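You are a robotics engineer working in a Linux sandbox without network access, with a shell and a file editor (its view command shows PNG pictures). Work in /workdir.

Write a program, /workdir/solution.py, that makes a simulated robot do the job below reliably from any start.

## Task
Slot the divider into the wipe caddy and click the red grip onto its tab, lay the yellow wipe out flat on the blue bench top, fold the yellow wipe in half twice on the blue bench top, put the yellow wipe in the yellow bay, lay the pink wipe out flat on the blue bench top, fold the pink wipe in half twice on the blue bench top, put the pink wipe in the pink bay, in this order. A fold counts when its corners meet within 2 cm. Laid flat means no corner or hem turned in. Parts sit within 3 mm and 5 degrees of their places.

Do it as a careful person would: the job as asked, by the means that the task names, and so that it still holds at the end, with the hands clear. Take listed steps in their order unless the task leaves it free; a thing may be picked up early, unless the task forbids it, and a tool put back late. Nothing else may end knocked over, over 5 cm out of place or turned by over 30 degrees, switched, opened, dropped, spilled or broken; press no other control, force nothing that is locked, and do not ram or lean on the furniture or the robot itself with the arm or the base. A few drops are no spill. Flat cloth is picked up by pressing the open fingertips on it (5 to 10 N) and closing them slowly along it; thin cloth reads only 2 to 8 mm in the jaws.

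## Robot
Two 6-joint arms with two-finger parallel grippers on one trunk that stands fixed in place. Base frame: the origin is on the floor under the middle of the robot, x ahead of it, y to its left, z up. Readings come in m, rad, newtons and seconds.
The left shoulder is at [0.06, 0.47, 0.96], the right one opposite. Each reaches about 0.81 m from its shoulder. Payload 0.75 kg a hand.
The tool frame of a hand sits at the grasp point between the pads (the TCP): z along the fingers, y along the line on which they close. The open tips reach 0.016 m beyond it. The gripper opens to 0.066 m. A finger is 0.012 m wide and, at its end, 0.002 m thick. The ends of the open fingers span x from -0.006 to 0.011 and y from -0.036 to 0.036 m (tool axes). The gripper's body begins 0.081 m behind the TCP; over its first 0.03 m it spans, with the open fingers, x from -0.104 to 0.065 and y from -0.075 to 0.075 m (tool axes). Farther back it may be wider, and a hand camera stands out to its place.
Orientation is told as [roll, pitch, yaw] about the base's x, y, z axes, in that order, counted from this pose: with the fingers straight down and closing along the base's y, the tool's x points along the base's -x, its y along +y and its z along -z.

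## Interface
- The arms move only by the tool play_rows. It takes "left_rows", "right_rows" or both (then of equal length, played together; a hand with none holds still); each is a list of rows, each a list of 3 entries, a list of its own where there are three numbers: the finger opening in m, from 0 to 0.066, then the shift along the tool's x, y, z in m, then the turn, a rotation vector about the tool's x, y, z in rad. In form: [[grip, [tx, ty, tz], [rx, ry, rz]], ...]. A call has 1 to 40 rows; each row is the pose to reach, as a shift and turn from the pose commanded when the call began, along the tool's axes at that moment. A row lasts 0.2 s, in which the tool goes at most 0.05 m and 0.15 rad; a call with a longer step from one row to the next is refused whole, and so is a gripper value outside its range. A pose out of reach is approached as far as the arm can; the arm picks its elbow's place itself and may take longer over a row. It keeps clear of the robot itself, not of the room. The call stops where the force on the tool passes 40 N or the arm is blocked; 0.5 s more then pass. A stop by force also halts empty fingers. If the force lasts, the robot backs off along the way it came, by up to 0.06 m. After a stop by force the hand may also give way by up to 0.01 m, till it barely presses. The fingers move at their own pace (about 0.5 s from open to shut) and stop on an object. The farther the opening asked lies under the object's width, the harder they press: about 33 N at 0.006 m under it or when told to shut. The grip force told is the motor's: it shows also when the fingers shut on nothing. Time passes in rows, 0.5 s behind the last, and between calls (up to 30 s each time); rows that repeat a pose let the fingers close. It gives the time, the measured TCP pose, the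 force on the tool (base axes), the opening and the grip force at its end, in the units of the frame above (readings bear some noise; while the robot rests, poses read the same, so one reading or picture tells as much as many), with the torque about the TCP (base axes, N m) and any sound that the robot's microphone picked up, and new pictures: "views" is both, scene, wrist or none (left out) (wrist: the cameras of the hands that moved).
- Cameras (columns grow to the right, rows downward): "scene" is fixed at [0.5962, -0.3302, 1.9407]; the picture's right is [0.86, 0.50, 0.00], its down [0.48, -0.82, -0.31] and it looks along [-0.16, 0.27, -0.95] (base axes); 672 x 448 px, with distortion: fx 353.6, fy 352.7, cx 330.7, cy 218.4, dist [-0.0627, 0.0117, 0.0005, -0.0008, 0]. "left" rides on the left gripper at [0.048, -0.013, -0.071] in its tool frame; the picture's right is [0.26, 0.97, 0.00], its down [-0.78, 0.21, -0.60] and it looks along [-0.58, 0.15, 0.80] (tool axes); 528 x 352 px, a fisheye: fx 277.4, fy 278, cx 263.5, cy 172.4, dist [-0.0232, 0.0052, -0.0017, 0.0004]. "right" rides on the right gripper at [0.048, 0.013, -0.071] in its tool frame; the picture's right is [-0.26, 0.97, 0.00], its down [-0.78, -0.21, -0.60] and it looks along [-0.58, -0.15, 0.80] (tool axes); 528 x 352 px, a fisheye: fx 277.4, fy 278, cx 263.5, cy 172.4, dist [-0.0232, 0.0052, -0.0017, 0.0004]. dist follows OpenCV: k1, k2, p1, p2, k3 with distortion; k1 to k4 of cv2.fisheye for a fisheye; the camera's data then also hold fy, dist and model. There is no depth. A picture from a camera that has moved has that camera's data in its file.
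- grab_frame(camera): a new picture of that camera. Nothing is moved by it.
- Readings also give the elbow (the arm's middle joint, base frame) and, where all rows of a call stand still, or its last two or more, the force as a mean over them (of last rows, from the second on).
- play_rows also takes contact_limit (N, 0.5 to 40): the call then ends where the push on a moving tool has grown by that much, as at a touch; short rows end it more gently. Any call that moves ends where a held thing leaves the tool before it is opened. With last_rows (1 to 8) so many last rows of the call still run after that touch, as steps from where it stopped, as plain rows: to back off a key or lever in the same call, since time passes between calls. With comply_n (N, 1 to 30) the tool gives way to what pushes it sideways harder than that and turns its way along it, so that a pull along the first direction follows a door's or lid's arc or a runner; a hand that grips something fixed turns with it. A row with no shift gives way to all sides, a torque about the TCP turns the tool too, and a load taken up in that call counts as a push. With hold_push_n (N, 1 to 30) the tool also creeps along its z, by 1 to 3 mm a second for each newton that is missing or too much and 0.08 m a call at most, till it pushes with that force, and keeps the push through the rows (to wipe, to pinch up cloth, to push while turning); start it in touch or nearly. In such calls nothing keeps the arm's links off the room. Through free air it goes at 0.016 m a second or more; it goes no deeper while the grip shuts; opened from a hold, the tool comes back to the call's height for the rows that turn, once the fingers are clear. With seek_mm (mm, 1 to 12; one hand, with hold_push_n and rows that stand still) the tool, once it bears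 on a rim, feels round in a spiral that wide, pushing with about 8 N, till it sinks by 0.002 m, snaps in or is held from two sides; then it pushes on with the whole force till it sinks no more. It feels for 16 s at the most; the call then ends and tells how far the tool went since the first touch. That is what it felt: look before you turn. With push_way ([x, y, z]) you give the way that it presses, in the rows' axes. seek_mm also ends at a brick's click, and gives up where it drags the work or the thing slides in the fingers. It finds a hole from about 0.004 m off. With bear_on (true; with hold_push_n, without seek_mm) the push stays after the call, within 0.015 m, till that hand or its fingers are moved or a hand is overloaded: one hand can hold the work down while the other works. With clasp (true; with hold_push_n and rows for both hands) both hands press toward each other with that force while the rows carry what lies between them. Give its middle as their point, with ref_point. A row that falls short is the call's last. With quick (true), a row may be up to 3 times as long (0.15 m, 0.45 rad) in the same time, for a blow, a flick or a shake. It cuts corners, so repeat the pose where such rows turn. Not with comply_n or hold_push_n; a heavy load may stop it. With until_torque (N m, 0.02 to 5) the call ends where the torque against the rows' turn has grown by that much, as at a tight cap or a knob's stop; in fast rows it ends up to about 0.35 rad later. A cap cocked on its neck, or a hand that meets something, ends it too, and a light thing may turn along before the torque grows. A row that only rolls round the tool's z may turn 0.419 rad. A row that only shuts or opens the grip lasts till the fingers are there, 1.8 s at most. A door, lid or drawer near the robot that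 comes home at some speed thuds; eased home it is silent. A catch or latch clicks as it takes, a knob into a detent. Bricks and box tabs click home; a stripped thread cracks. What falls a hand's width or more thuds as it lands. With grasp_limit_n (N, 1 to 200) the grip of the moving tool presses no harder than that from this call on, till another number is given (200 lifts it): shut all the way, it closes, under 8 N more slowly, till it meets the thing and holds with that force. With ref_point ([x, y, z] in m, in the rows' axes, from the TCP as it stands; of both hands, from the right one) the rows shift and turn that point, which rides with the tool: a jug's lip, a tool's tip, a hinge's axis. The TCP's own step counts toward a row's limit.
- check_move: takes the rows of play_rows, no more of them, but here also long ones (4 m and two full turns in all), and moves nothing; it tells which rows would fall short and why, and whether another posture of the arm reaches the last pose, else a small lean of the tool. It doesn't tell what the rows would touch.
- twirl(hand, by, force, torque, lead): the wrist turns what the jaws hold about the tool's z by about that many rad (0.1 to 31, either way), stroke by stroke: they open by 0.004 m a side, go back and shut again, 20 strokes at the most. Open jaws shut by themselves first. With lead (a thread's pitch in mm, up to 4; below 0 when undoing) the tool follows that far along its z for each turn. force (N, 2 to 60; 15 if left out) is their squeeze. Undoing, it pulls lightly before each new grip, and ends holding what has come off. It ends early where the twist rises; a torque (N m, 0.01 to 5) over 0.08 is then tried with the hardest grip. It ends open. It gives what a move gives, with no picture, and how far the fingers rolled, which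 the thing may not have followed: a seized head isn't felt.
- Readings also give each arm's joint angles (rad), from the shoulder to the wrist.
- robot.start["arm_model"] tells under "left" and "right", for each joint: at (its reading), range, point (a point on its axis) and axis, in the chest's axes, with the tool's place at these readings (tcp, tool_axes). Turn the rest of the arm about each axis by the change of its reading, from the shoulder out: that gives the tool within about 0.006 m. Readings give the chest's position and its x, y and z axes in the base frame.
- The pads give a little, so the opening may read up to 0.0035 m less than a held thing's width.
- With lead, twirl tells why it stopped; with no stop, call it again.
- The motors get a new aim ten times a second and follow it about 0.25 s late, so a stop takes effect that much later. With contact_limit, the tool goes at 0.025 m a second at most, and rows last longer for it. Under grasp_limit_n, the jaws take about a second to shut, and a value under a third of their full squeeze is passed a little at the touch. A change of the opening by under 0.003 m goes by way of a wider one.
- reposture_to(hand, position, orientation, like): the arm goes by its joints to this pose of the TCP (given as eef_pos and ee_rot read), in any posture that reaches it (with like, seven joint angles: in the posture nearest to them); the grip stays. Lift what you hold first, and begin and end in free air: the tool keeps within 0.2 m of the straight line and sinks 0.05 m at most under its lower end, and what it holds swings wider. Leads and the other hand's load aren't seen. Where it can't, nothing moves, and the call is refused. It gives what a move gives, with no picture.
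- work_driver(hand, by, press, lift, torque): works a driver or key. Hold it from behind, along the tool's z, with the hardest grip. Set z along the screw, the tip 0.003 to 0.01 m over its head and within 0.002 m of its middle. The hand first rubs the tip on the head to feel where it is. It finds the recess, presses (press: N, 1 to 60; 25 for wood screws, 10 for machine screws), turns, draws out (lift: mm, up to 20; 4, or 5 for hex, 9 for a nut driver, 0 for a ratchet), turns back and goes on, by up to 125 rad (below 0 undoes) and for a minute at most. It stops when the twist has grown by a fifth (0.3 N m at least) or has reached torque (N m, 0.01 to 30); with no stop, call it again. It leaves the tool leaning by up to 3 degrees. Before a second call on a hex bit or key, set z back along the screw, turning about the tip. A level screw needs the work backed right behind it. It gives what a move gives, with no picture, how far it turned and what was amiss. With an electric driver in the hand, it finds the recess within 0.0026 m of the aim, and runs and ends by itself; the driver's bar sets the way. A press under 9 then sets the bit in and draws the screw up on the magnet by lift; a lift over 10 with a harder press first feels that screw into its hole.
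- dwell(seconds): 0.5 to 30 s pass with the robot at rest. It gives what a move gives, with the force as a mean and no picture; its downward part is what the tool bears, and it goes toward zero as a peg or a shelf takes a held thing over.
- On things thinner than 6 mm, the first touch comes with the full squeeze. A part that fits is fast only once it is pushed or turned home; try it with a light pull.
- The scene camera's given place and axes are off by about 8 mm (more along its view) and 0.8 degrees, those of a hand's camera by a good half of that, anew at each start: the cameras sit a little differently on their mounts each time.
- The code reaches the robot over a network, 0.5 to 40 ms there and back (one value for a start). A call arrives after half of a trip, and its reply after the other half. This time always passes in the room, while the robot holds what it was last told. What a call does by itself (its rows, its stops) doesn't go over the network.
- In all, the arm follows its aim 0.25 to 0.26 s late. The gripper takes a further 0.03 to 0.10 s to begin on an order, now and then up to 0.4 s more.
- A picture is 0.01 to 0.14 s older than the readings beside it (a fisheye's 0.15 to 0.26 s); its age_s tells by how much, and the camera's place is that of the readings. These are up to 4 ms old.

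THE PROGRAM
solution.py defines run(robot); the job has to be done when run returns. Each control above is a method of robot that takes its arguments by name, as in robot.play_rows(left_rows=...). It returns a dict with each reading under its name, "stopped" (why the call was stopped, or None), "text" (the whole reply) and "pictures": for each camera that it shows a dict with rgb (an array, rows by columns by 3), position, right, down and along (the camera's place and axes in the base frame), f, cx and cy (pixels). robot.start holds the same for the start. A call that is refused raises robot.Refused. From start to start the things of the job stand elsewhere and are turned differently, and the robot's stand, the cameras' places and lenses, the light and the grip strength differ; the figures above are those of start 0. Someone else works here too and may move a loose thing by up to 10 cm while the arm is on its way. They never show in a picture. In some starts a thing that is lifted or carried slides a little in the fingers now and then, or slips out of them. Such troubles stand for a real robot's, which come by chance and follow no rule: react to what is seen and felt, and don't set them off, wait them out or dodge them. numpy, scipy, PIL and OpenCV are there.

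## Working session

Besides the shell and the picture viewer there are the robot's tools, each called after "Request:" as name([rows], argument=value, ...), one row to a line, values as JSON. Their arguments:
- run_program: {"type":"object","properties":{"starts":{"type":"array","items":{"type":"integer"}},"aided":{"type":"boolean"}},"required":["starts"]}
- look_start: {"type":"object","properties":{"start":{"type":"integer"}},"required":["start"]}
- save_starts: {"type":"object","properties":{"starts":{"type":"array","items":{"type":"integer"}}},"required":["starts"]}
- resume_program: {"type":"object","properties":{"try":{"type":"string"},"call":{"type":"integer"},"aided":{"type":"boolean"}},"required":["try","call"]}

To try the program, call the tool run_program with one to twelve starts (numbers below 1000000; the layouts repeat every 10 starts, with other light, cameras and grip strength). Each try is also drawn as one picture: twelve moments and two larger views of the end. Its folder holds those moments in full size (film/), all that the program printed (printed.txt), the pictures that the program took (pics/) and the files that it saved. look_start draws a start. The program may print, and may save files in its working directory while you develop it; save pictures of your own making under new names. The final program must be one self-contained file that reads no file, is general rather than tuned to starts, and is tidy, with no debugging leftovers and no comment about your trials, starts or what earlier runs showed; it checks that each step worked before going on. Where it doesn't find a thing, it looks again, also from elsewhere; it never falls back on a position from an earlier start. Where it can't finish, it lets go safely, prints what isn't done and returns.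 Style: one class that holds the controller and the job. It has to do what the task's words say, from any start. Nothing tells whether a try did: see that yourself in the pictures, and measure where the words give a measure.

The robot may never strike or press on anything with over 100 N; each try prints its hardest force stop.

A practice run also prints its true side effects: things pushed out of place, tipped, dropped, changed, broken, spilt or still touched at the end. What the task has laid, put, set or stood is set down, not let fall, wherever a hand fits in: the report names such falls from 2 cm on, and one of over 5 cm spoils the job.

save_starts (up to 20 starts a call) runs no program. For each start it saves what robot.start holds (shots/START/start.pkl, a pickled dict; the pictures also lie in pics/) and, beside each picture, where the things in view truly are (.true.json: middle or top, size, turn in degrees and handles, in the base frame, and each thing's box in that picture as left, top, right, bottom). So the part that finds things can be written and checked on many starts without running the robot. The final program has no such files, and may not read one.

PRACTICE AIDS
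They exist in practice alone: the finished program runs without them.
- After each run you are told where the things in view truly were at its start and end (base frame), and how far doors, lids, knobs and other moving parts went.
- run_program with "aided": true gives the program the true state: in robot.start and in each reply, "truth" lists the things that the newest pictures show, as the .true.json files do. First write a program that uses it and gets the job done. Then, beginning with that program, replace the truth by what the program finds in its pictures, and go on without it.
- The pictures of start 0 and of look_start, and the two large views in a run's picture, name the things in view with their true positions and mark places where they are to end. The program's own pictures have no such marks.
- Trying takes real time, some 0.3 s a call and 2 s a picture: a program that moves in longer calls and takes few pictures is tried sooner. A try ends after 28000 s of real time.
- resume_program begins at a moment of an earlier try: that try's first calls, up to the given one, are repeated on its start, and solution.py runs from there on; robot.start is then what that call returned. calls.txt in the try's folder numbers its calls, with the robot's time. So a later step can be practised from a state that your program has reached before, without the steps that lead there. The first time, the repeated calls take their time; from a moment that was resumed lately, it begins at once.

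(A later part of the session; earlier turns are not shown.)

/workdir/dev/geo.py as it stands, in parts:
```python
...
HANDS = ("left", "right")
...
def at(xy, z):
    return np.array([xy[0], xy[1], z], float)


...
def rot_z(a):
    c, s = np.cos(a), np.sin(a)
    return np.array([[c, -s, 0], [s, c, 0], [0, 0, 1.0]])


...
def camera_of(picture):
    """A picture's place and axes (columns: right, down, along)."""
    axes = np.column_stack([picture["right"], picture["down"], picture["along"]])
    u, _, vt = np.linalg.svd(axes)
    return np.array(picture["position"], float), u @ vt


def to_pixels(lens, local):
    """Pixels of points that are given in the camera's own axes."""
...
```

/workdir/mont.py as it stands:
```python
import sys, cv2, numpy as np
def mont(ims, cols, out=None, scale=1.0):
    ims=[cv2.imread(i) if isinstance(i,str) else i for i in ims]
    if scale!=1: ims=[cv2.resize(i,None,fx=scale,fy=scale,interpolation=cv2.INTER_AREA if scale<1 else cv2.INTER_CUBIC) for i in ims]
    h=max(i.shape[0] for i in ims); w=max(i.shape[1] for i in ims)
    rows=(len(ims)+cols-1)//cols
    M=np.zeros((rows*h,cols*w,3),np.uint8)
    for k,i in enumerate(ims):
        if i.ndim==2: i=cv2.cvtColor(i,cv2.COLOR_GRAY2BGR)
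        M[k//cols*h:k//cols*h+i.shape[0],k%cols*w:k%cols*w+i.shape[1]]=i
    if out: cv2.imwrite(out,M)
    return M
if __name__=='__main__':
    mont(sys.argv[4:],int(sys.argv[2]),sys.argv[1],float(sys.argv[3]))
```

```bash
cd /workdir; python3 - <<'E'
import pickle, numpy as np
np.set_printoptions(precision=1,suppress=True,linewidth=200)
L=pickle.load(open('runs/005_start13/log.pkl','rb'))
prev=None
for i,e in enumerate(L[:48]):
    if e['h']=='right':
        if prev is not None: print(i,'err',1000*(e['qm']-e['qc']),'dcmd',1000*(e['qc']-prev['qc']),'dm',1000*(e['qm']-prev['qm']))
        prev=e
E
```

```text
2 err [ -4.6   5.3  26.1   0.5 -10.   -7.8] dcmd [  50.   214.2 -309.3    0.    95.1   50. ] dm [  48.   215.9 -285.8    1.    83.3   49.6]
3 err [-4.9  6.2  2.   0.5  3.  -9.2] dcmd [   0.    79.8  121.3    0.  -201.1    0. ] dm [  -0.4   80.7   97.2    0.  -188.2   -1.4]
4 err [ 2.1  4.5  8.8 -3.3 -3.5  3.8] dcmd [ -9.7  67.4  -5.7 147.5 205.4 -64.3] dm [ -2.7  65.7   1.1 143.7 198.9 -51.4]
5 err [ 4.2 29.9  3.9 -2.3  0.8  6.4] dcmd [    9.7   -94.5   -23.   -147.5  -149.6 -1505.7] dm [   11.8   -69.    -27.9  -146.5  -145.3 -1503.1]
6 err [ 3.8  5.4 -1.2 -1.3  8.   3.6] dcmd [   0.    90.6   72.7    0.  -163.2    0. ] dm [  -0.4   66.1   67.5    0.9 -156.1   -2.9]
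7 err [ 2.1 29.4 15.7  2.9 -0.9 -9.7] dcmd [   0.   -90.6  -72.7    0.   163.2 3140. ] dm [  -1.7  -66.6  -55.8    4.2  154.4 3126.8]
8 err [ 1.4  3.6  4.7  3.8  3.6 -4.6] dcmd [   0.    90.6   72.7    0.  -163.2    0. ] dm [  -0.7   64.8   61.7    0.9 -158.8    5.1]
9 err [ 4.9 28.9  6.  -5.3  2.7  8. ] dcmd [  -13.1  -320.3   124.9    37.   -102.9 -2201.3] dm [   -9.5  -295.    126.2    27.9  -103.8 -2188.7]
10 err [  0.8   6.1  27.6   0.5 -10.7  -7.3] dcmd [ 327.1  372.7 -606.3  -37.   531.9  145.4] dm [ 323.   349.8 -584.7  -31.2  518.5  130.1]
11 err [ 2.9  3.3  5.1  3.5 10.6 -2.3] dcmd [  -1.7   29.8  174.4  -13.6 -604.     5.3] dm [   0.4   27.   151.8  -10.6 -582.7   10.3]
12 err [ 8.3 27.6 -8.6 -0.1 -1.5 11.5] dcmd [-757.2 -718.1  785.2   13.6  332.8 -464.2] dm [-751.7 -693.8  771.6   10.   320.6 -450.4]
13 err [ 2.6 10.6 14.3 -1.8  2.1  5.3] dcmd [ -28.1  683.4 -780.5    0.    97.1 -528.1] dm [ -33.8  666.5 -757.6   -1.7  100.7 -534.2]
14 err [ -2.1  30.    4.5   2.4  -1.4 -12.3] dcmd [ 472.9 -138.   229.6    0.   -91.6 1472.9] dm [ 468.2 -118.6  219.8    4.2  -95.1 1455.3]
15 err [-1.8 29.5  5.   0.7 -0.5 -4.4] dcmd [0. 0. 0. 0. 0. 0.] dm [ 0.3 -0.5  0.5 -1.6  1.   7.9]
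16 err [-0.9 28.9  5.3 -2.   3.5 -2.5] dcmd [0. 0. 0. 0. 0. 0.] dm [ 0.9 -0.6  0.3 -2.7  3.9  1.9]
17 err [-1.1 29.   4.7  1.4  1.2 -1.8] dcmd [0. 0. 0. 0. 0. 0.] dm [-0.1  0.1 -0.6  3.3 -2.3  0.6]
18 err [-1.3 29.   4.4  0.3  2.  -3.7] dcmd [0. 0. 0. 0. 0. 0.] dm [-0.3 -0.  -0.3 -1.   0.8 -1.9]
19 err [-1.7 29.2  3.6 -0.3 -0.5 -3.8] dcmd [0. 0. 0. 0. 0. 0.] dm [-0.4  0.2 -0.8 -0.7 -2.5 -0.1]
20 err [-0.7 28.9  7.6  0.3 -1.2 -3.1] dcmd [-0.8 -1.3 -2.4  0.   3.8 -0.8] dm [ 0.2 -1.6  1.6  0.6  3.1 -0.1]
21 err [ 3.6 32.9  6.2  1.4 -2.   0.8] dcmd [-4.6 -3.9  1.1  0.   2.8 -4.6] dm [-0.3 -0.  -0.3  1.   2.1 -0.7]
22 err [ 0.5  5.2 20.1 -0.3 -3.3 -1.4] dcmd [  3.4  46.9 -56.2   0.    9.3   3.4] dm [  0.3  19.2 -42.3  -1.7   7.9   1.1]
23 err [ 0.2 15.3  3.2 -0.3  3.4 -1.8] dcmd [ 0.3 -8.9 14.4  0.  -5.5  0.3] dm [-0.   1.3 -2.4 -0.   1.2 -0. ]
24 err [-4.5 32.  -0.4 -0.4  4.2 -4.6] dcmd [  8.5 -19.9  50.5   0.  -30.7   8.5] dm [  3.8  -3.2  46.9  -0.1 -29.8   5.7]
25 err [-1.4 32.8 -2.4 -0.4  5.5 -1.5] dcmd [ -2.  -18.5  39.3   0.  -20.8  -2. ] dm [  1.1 -17.7  37.3   0.  -19.6   1.1]
26 err [-5.4 23.5 10.   0.   1.  -5.6] dcmd [ 3.2  5.6 -8.2  0.   2.6  3.2] dm [-0.8 -3.7  4.3  0.4 -1.9 -0.9]
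27 err [ 5.2 14.4 18.4 -0.1 -0.5  5.1] dcmd [-11.3   8.5 -18.9   0.   10.5 -11.3] dm [ -0.7  -0.6 -10.6  -0.2   8.9  -0.6]
28 err [ 4.8  3.1 19.1 -0.3  1.9  4.8] dcmd [ -6.3  28.4 -25.    0.   -3.5  -6.3] dm [ -6.8  17.2 -24.2  -0.1  -1.   -6.6]
29 err [ 4.8 13.2  6.7  0.3  5.2  4.5] dcmd [ 0.2 -6.9  9.7  0.  -2.9  0.2] dm [ 0.1  3.2 -2.7  0.5  0.4 -0.1]
30 err [ 1.8 22.9 -0.5  0.3  2.7  1.6] dcmd [  2.7 -11.   20.5   0.   -9.5   2.7] dm [ -0.2  -1.3  13.3  -0.  -12.   -0.2]
31 err [ 3.1 12.9 13.5 -0.6  1.4  3.2] dcmd [ -1.3  10.1 -27.    0.   16.9  -1.3] dm [ -0.1   0.  -13.   -0.8  15.7   0.3]
32 err [ 2.3 19.   8.4 -0.6  0.4  2.3] dcmd [ 0.9 -6.   4.1  0.   1.9  0.9] dm [ 0.1  0.1 -0.9  0.   0.8  0.1]
33 err [ 6.2 19.1 14.  -0.7 -0.9  8.3] dcmd [-16.1   0.7 -23.2   0.   22.4 -16.1] dm [-12.2   0.9 -17.6  -0.1  21.1 -10.2]
34 err [ 4.4  8.2 13.6  0.3  1.9  4.1] dcmd [  1.   36.4 -67.7   0.   31.2   1. ] dm [ -0.9  25.5 -68.1   1.1  34.1  -3.2]
35 err [-1.7 11.8 13.6  0.4  0.5 -2. ] dcmd [  6.1  -2.  -10.6   0.   12.6   6.1] dm [  0.1   1.6 -10.6   0.1  11.2   0. ]
36 err [-4.5  7.6 12.9  1.3  2.7 -5. ] dcmd [  2.5  27.1 -50.2   0.   23.1   2.5] dm [ -0.3  22.9 -51.    0.8  25.3  -0.5]
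37 err [-3.3 36.1 -3.5  1.1  4.4 -5.9] dcmd [  9.9 -33.6  37.3   0.   -3.7   9.9] dm [11.  -5.1 20.9 -0.1 -2.   8.9]
38 err [-4.1 33.  -1.7  0.3  4.1 -4.5] dcmd [ 4.2 -7.   8.5  0.  -1.5  4.2] dm [  3.3 -10.2  10.2  -0.8  -1.8   5.6]
39 err [ 7.7 29.9 -2.9 -0.4  5.2  5.6] dcmd [-11.8   3.4   3.8   0.   -7.2 -11.8] dm [ 0.   0.4  2.5 -0.7 -6.  -1.7]
40 err [ 2.8 34.2  0.2  1.  -3.1  4.3] dcmd [-14.2 -39.6  15.3   0.   24.3 -14.2] dm [-19.2 -35.3  18.4   1.3  16.  -15.6]
41 err [ 0.8 32.1  2.9 -0.4 -1.9  2.7] dcmd [ 2.3 -1.3  3.9  0.  -2.6  2.3] dm [ 0.4 -3.3  6.6 -1.3 -1.4  0.8]
42 err [-2.9  9.1 17.3  0.3 -0.4 -3.1] dcmd [  3.6  23.8 -47.2   0.   23.4   3.6] dm [ -0.2   0.7 -32.8   0.7  24.9  -2.3]
43 err [-1.6 34.6 -5.3 -0.3  5.1 -4.8] dcmd [ 19.4 -55.3  69.2   0.  -13.9  19.4] dm [ 20.7 -29.7  46.6  -0.5  -8.4  17.7]
44 err [ 2.3 30.6 10.1  0.4 -0.9 -1.2] dcmd [ -4.6   0.  -12.8   0.   12.7  -4.6] dm [-0.7 -4.   2.6  0.7  6.7 -1. ]
45 err [ 2.2 29.3  1.2  0.5  1.3 -2.1] dcmd [  0.6 -22.8  22.6   0.    0.2   0.6] dm [  0.5 -24.1  13.7   0.1   2.4  -0.4]
46 err [-3.9  4.2 22.  -0.7 -3.7 -7.8] dcmd [ 30.4  25.8 -45.5   0.   19.7  30.4] dm [ 24.3   0.7 -24.8  -1.3  14.8  24.7]
47 err [-3.7  8.1  7.5 -0.5  3.3 -5.6] dcmd [ 0.  -2.8 11.9  0.  -9.2  0. ] dm [ 0.2  1.1 -2.5  0.3 -2.2  2.2]
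```

```bash
cd /workdir; cat > dev/tools.py <<'E'
import sys,pickle,json,glob; sys.path.insert(0,'/workdir'); sys.path.insert(0,'/workdir/dev')
from geo import *
from mont import mont
np.set_printoptions(precision=4,suppress=True,linewidth=200)
def proj(pic,P,cam=None):
    c,R=cam or camera_of(pic); return to_pixels(pic,(np.asarray(P)-c)@R)
def poly(im,pic,P,col=(0,255,0),cam=None,s=1,closed=True):
    P=np.array(P,float); n=len(P)
    for i in range(n if closed else n-1):
        q=proj(pic,np.linspace(P[i],P[(i+1)%n],30),cam)
        cv2.polylines(im,[np.int32(((q+0.5)*s-0.5)*16)],False,col,1,cv2.LINE_AA,4)
def bgr(pic,s=1):
    im=cv2.cvtColor(pic['rgb'],cv2.COLOR_RGB2BGR)
    return im if s==1 else cv2.resize(im,None,fx=s,fy=s,interpolation=cv2.INTER_CUBIC)
def rect(c,sx,sy,z,yaw=0): return [at(c,z)+rot_z(yaw)@[a*sx/2,b*sy/2,0] for a,b in ((-1,-1),(1,-1),(1,1),(-1,1))]
def load(path):
    p=json.load(open(path[:-4]+'.json')); p['rgb']=cv2.cvtColor(cv2.imread(path),cv2.COLOR_BGR2RGB); p['dist']=np.array(p['dist']); return p
E
python3 - <<'E'
import sys; sys.path.insert(0,'/workdir/dev')
from tools import *
ims=[]
for s,c in ((13,(0.455,-0.25)),(5,(0.505,-0.25))):
    L=pickle.load(open(f'runs/005_start{s}/log.pkl','rb'))
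    for i in (2,4,5,6,7,10):
        pic=L[i]['last']['pictures']['right']; im=bgr(pic)
        poly(im,pic,rect(c,0.4,0.2,0.78)); poly(im,pic,rect((c[0]+0.055,c[1]+0.3),0.59,1.29,0.74),(0,0,255))
        ims.append(im)
mont(ims,3,'v/a.png')
E
```

```text
(no output)
```

View /workdir/v/a.png

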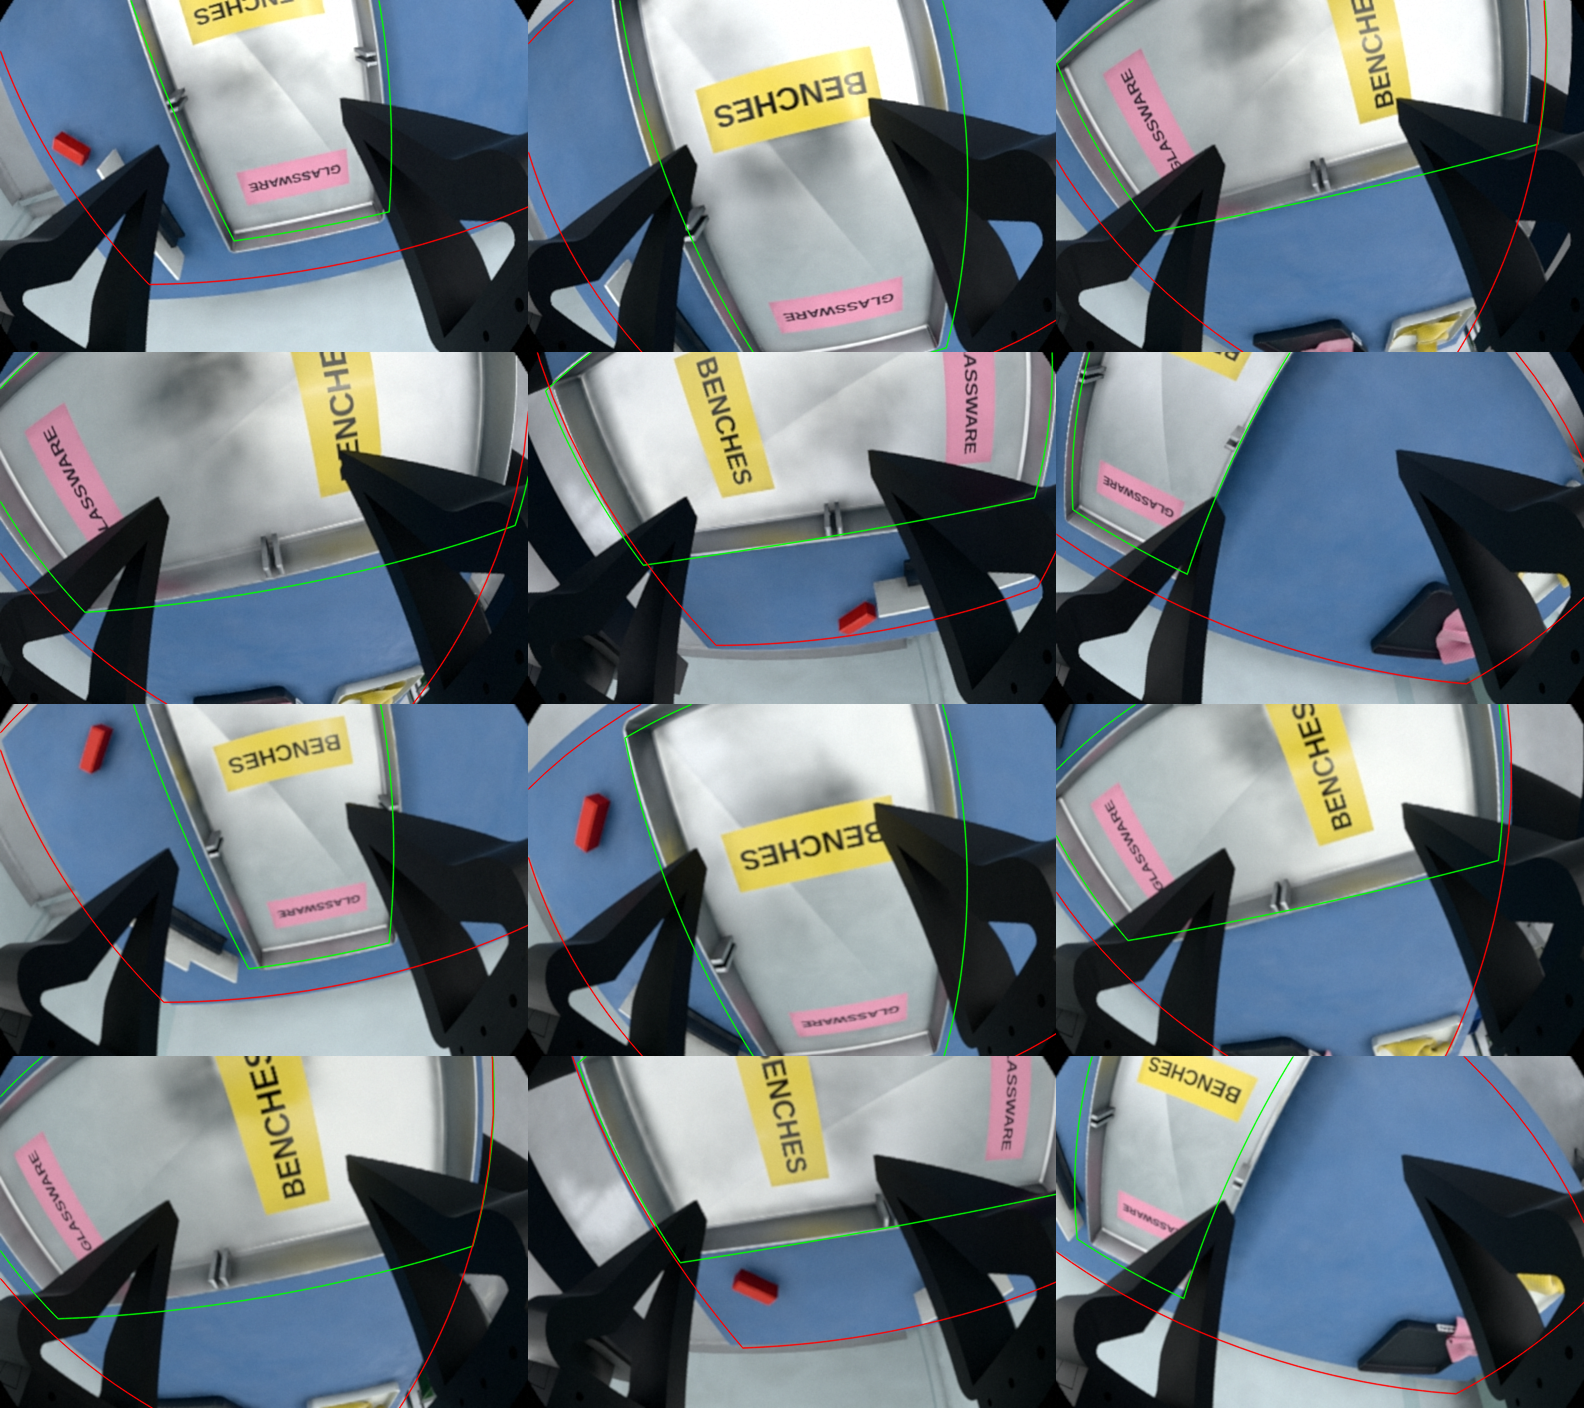

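```bash
cd /workdir; python3 - <<'E'
import sys; sys.path.insert(0,'/workdir/dev')
from tools import *
ims=[]
for s,c in ((13,(0.455,-0.25)),(5,(0.505,-0.25)),(6,(0.455,-0.25))):
    pic=pickle.load(open(f'shots/{s}/start.pkl','rb'))['pictures']['scene']
    X,Y=np.meshgrid(np.arange(-0.22,0.22,0.001),np.arange(0.12,-0.12,-0.001))
    q=proj(pic,np.dstack([X+c[0],Y+c[1],X*0+0.744])).astype(np.float32)
    ims.append(cv2.remap(bgr(pic),q[...,0],q[...,1],cv2.INTER_CUBIC))
for f,(x,y) in (('006_right',(300,30)),('007_right',(420,80)),('004_right',(296,200)),('006_right',(300,282)),('007_right',(145,122))):
    try:
        im=cv2.imread(f'runs/003_start1/pics/{f}.png'); 
        if f=='006_right' and y==30: x,y=245,75
        ims.append(cv2.resize(im[max(0,y-30):y+30,x-55:x+55],None,fx=4,fy=4,interpolation=cv2.INTER_CUBIC))
    except Exception as e: print(e)
im=cv2.imread('runs/003_start1/pics/003_right.png'); ims.append(cv2.resize(im[0:160,160:480],None,fx=1.37,fy=1.37,interpolation=cv2.INTER_CUBIC))
mont(ims,3,'v/a.png')
E
```

```text
(no output)
```

View /workdir/v/a.png

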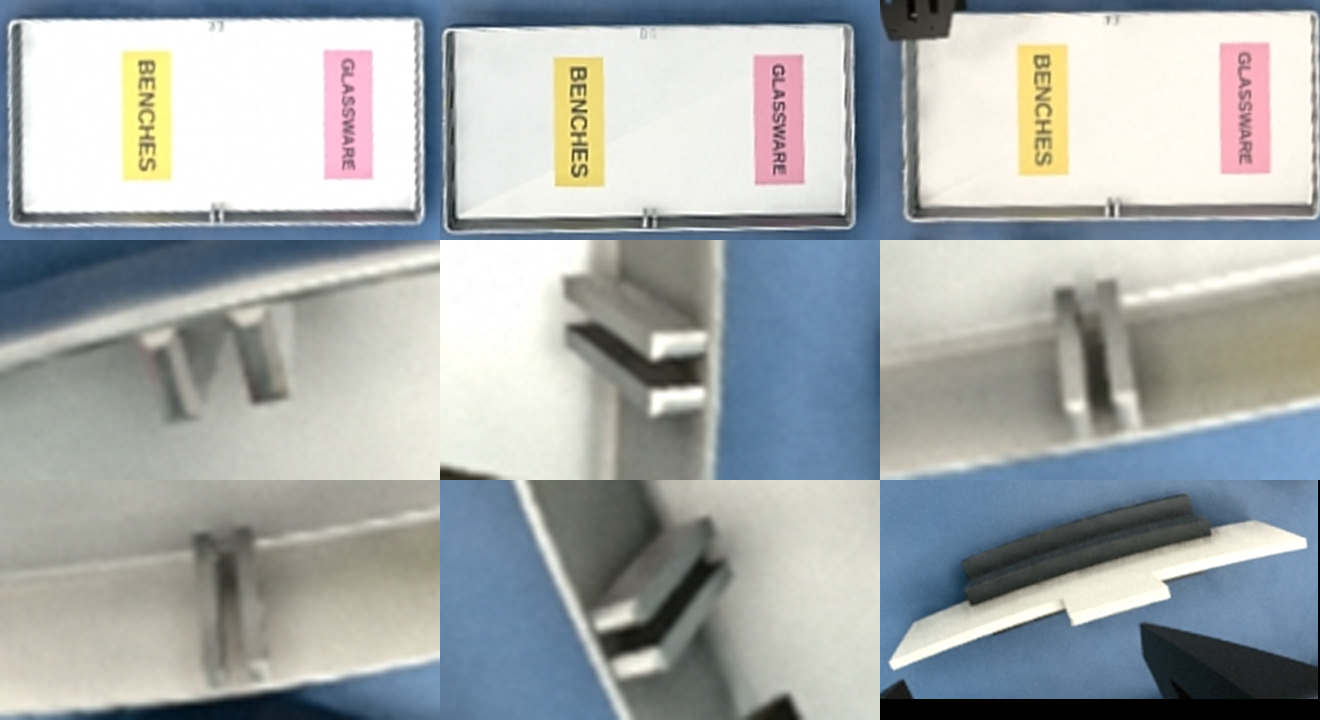

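Request:
save_starts(starts=[20,21,22,23,24,25,26,27,28,29,30,31,32,33,34,35,36,37,38,39])

```text
shots/20: start.pkl, pics/000_scene.true.json, pics/000_right.true.json, pics/000_left.true.json
shots/21: start.pkl, pics/000_scene.true.json, pics/000_right.true.json, pics/000_left.true.json
shots/22: start.pkl, pics/000_scene.true.json, pics/000_right.true.json, pics/000_left.true.json
shots/23: start.pkl, pics/000_scene.true.json, pics/000_right.true.json, pics/000_left.true.json
shots/24: start.pkl, pics/000_scene.true.json, pics/000_right.true.json, pics/000_left.true.json
shots/25: start.pkl, pics/000_scene.true.json, pics/000_right.true.json, pics/000_left.true.json
shots/26: start.pkl, pics/000_scene.true.json, pics/000_right.true.json, pics/000_left.true.json
shots/27: start.pkl, pics/000_scene.true.json, pics/000_right.true.json, pics/000_left.true.json
shots/28: start.pkl, pics/000_scene.true.json, pics/000_right.true.json, pics/000_left.true.json
shots/29: start.pkl, pics/000_scene.true.json, pics/000_right.true.json, pics/000_left.true.json
shots/30: start.pkl, pics/000_scene.true.json, pics/000_right.true.json, pics/000_left.true.json
shots/31: start.pkl, pics/000_scene.true.json, pics/000_right.true.json, pics/000_left.true.json
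shots/32: start.pkl, pics/000_scene.true.json, pics/000_right.true.json, pics/000_left.true.json
shots/33: start.pkl, pics/000_scene.true.json, pics/000_right.true.json, pics/000_left.true.json
shots/34: start.pkl, pics/000_scene.true.json, pics/000_right.true.json, pics/000_left.true.json
shots/35: start.pkl, pics/000_scene.true.json, pics/000_right.true.json, pics/000_left.true.json
shots/36: start.pkl, pics/000_scene.true.json, pics/000_right.true.json, pics/000_left.true.json
shots/37: start.pkl, pics/000_scene.true.json, pics/000_right.true.json, pics/000_left.true.json
shots/38: start.pkl, pics/000_scene.true.json, pics/000_right.true.json, pics/000_left.true.json
shots/39: start.pkl, pics/000_scene.true.json, pics/000_right.true.json, pics/000_left.true.json
```

```bash
cd /workdir; python3 - <<'E'
import sys; sys.path.insert(0,'/workdir/dev')
from tools import *
np.set_printoptions(precision=2,suppress=True)
for s in range(0,40):
    st=pickle.load(open(f'shots/{s}/start.pkl','rb')); pic=st['pictures']['scene']
    T={t['name']:t for t in json.load(open(f'shots/{s}/pics/000_scene.true.json'))['things']}
    b=np.array(T['blue bench top']['top']); c=b+[-0.055,-0.3,0.004]
    rgb=pic['rgb'].astype(float)+1
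    def col(P,r=2):
        q=np.int32(proj(pic,P)); return np.median(rgb[q[1]-r:q[1]+r+1,q[0]-r:q[0]+r+1].reshape(-1,3),0)
    def uv(c): return np.log([c[0]/c[1],c[2]/c[1]])
    blue=col(b+[0.22,-0.14,0]); w=col(c+[0.03,0,0])
    hs=cv2.cvtColor(pic['rgb'],cv2.COLOR_RGB2HSV)
    def lab(P):
        q=np.int32(proj(pic,P)); a=rgb[q[1]-6:q[1]+7,q[0]-6:q[0]+7].reshape(-1,3); return a
    a=lab(c+[-0.07,0,0]); yl=np.median(a[np.argsort(a[:,2]-a[:,0])[:40]],0)
    a=lab(c+[0.13,0,0]); pl=np.median(a[np.argsort(a[:,1]-a[:,0])[:40]],0)
    a=lab(T['red grip']['centre']); rd=np.median(a[np.argsort(a[:,1]-a[:,0])[:15]],0)
    pk=col(np.array(T['pink wipe']['centre'])+[0,0,0.01],5)
    a=lab(T['yellow wipe']['centre']); yw=np.median(a[np.argsort(a[:,2]-a[:,0])[:60]],0)
    hb=[]
    for h in HANDS:
        a=st['pictures'][h]['rgb'].reshape(-1,3).astype(float)+1; m=(a[:,2]>1.3*a[:,0])&(a[:,2]>70)
        hb.append(uv(np.median(a[m],0)))
    if s%2==0 or s==29: print(s,'blue',blue.astype(int),uv(blue),'w',w.astype(int),'yl',uv(yl),'yw',uv(yw),'pl',uv(pl),'pk',uv(pk),'rd',uv(rd),hb[0],hb[1])
E
python3 mont.py v/a.png 5 0.55 shots/{2,3}?/pics/000_scene.png
```

```text
0 blue [ 87 119 155] [-0.31  0.26] w [249 251 246] yl [ 0.09 -0.55] yw [ 0.12 -1.06] pl [0.34 0.09] pk [0.52 0.16] rd [ 1.14 -0.23] [-0.37  0.3 ] [-0.26  0.24]
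2 blue [ 97 131 165] [-0.3   0.23] w [226 227 220] yl [ 0.09 -0.55] yw [ 0.1  -1.07] pl [0.33 0.08] pk [0.44 0.13] rd [ 1.   -0.15] [-0.36  0.28] [-0.44  0.31]
4 blue [109 144 179] [-0.28  0.22] w [235 235 224] yl [ 0.01 -0.08] yw [ 0.12 -1.08] pl [0.31 0.06] pk [0.47 0.12] rd [ 0.99 -0.15] [-0.3   0.25] [-0.28  0.24]
6 blue [113 146 183] [-0.26  0.23] w [256 251 242] yl [ 0.12 -0.55] yw [ 0.16 -1.15] pl [0.35 0.08] pk [0.44 0.11] rd [ 1.04 -0.16] [-0.28  0.26] [-0.29  0.23]
8 blue [ 83 117 156] [-0.34  0.29] w [243 245 242] yl [ 0.09 -0.63] yw [ 0.11 -1.02] pl [0.36 0.13] pk [0.45 0.19] rd [ 1.18 -0.18] [-0.29  0.24] [-0.29  0.27]
10 blue [ 77 108 137] [-0.34  0.24] w [213 214 201] yl [ 0.1  -0.76] yw [ 0.13 -1.18] pl [0.39 0.08] pk [0.53 0.12] rd [2.02 0.61] [-0.29  0.23] [-0.27  0.21]
12 blue [104 134 172] [-0.25  0.25] w [240 233 227] yl [ 0.11 -0.46] yw [ 0.15 -0.86] pl [0.35 0.09] pk [0.45 0.14] rd [ 1.09 -0.12] [-0.28  0.24] [-0.3   0.26]
14 blue [ 88 134 190] [-0.42  0.35] w [213 237 254] yl [-0.02 -0.45] yw [-0.01 -0.83] pl [0.23 0.2 ] pk [0.35 0.27] rd [0.93 0.01] [-0.33  0.31] [-0.36  0.32]
16 blue [106 144 187] [-0.31  0.26] w [248 251 249] yl [ 0.07 -0.46] yw [ 0.09 -0.88] pl [0.31 0.12] pk [0.41 0.16] rd [ 1.02 -0.08] [-0.26  0.26] [-0.33  0.29]
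18 blue [100 130 158] [-0.26  0.2 ] w [256 252 234] yl [ 0.1  -0.53] yw [ 0.14 -1.03] pl [0.33 0.03] pk [0.45 0.08] rd [ 1.09 -0.24] [-0.39  0.3 ] [-0.29  0.23]
20 blue [116 142 173] [-0.2  0.2] w [252 234 218] yl [ 0.15 -0.47] yw [ 0.18 -0.86] pl [0.37 0.05] pk [0.52 0.12] rd [ 1.07 -0.16] [-0.13  0.2 ] [-0.28  0.28]
22 blue [ 88 122 161] [-0.33  0.28] w [238 237 237] yl [ 0.11 -0.63] yw [ 0.13 -1.02] pl [0.4  0.15] pk [0.46 0.17] rd [ 1.15 -0.09] [-0.38  0.32] [-0.24  0.25]
24 blue [ 94 127 161] [-0.3   0.24] w [245 242 236] yl [ 0.11 -0.64] yw [ 0.13 -1.19] pl [0.38 0.1 ] pk [0.48 0.14] rd [ 1.15 -0.15] [-0.31  0.24] [-0.3   0.24]
26 blue [115 150 191] [-0.27  0.24] w [250 249 246] yl [ 0.08 -0.46] yw [ 0.12 -0.91] pl [0.31 0.09] pk [0.41 0.14] rd [ 1.   -0.12] [-0.3   0.26] [-0.3   0.27]
28 blue [ 73 101 129] [-0.32  0.24] w [212 203 191] yl [ 0.15 -0.75] yw [ 0.16 -1.13] pl [0.43 0.08] pk [0.51 0.11] rd [ 1.29 -0.21] [-0.29  0.25] [-0.39  0.31]
29 blue [ 80 106 136] [-0.28  0.25] w [242 230 220] yl [ 0.15 -0.68] yw [ 0.17 -1.12] pl [0.43 0.09] pk [0.51 0.14] rd [ 1.08 -0.16] [-0.21  0.21] [-0.3   0.27]
30 blue [ 81 119 158] [-0.38  0.28] w [238 242 243] yl [ 0.1  -0.65] yw [ 0.12 -0.99] pl [0.37 0.13] pk [0.5  0.21] rd [ 1.29 -0.14] [-0.34  0.31] [-0.31  0.29]
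32 blue [ 85 120 162] [-0.34  0.3 ] w [229 236 240] yl [ 0.06 -0.56] yw [ 0.09 -1.13] pl [0.32 0.15] pk [0.43 0.2 ] rd [ 1.07 -0.08] [-0.31  0.28] [-0.31  0.28]
34 blue [ 85 113 145] [-0.28  0.25] w [232 222 212] yl [ 0.14 -0.74] yw [ 0.17 -0.99] pl [0.41 0.09] pk [0.52 0.14] rd [ 1.17 -0.2 ] [-0.29  0.27] [-0.29  0.26]
36 blue [ 80 118 158] [-0.39  0.29] w [255 256 255] yl [ 0.08 -0.6 ] yw [ 0.1  -0.94] pl [0.39 0.13] pk [0.43 0.15] rd [ 1.16 -0.2 ] [-0.3   0.24] [-0.32  0.25]
38 blue [114 146 189] [-0.25  0.26] w [256 256 256] yl [ 0.04 -0.48] yw [ 0.14 -0.98] pl [0.29 0.1 ] pk [0.47 0.15] rd [ 1.06 -0.15] [-0.27  0.24] [-0.29  0.24]
```

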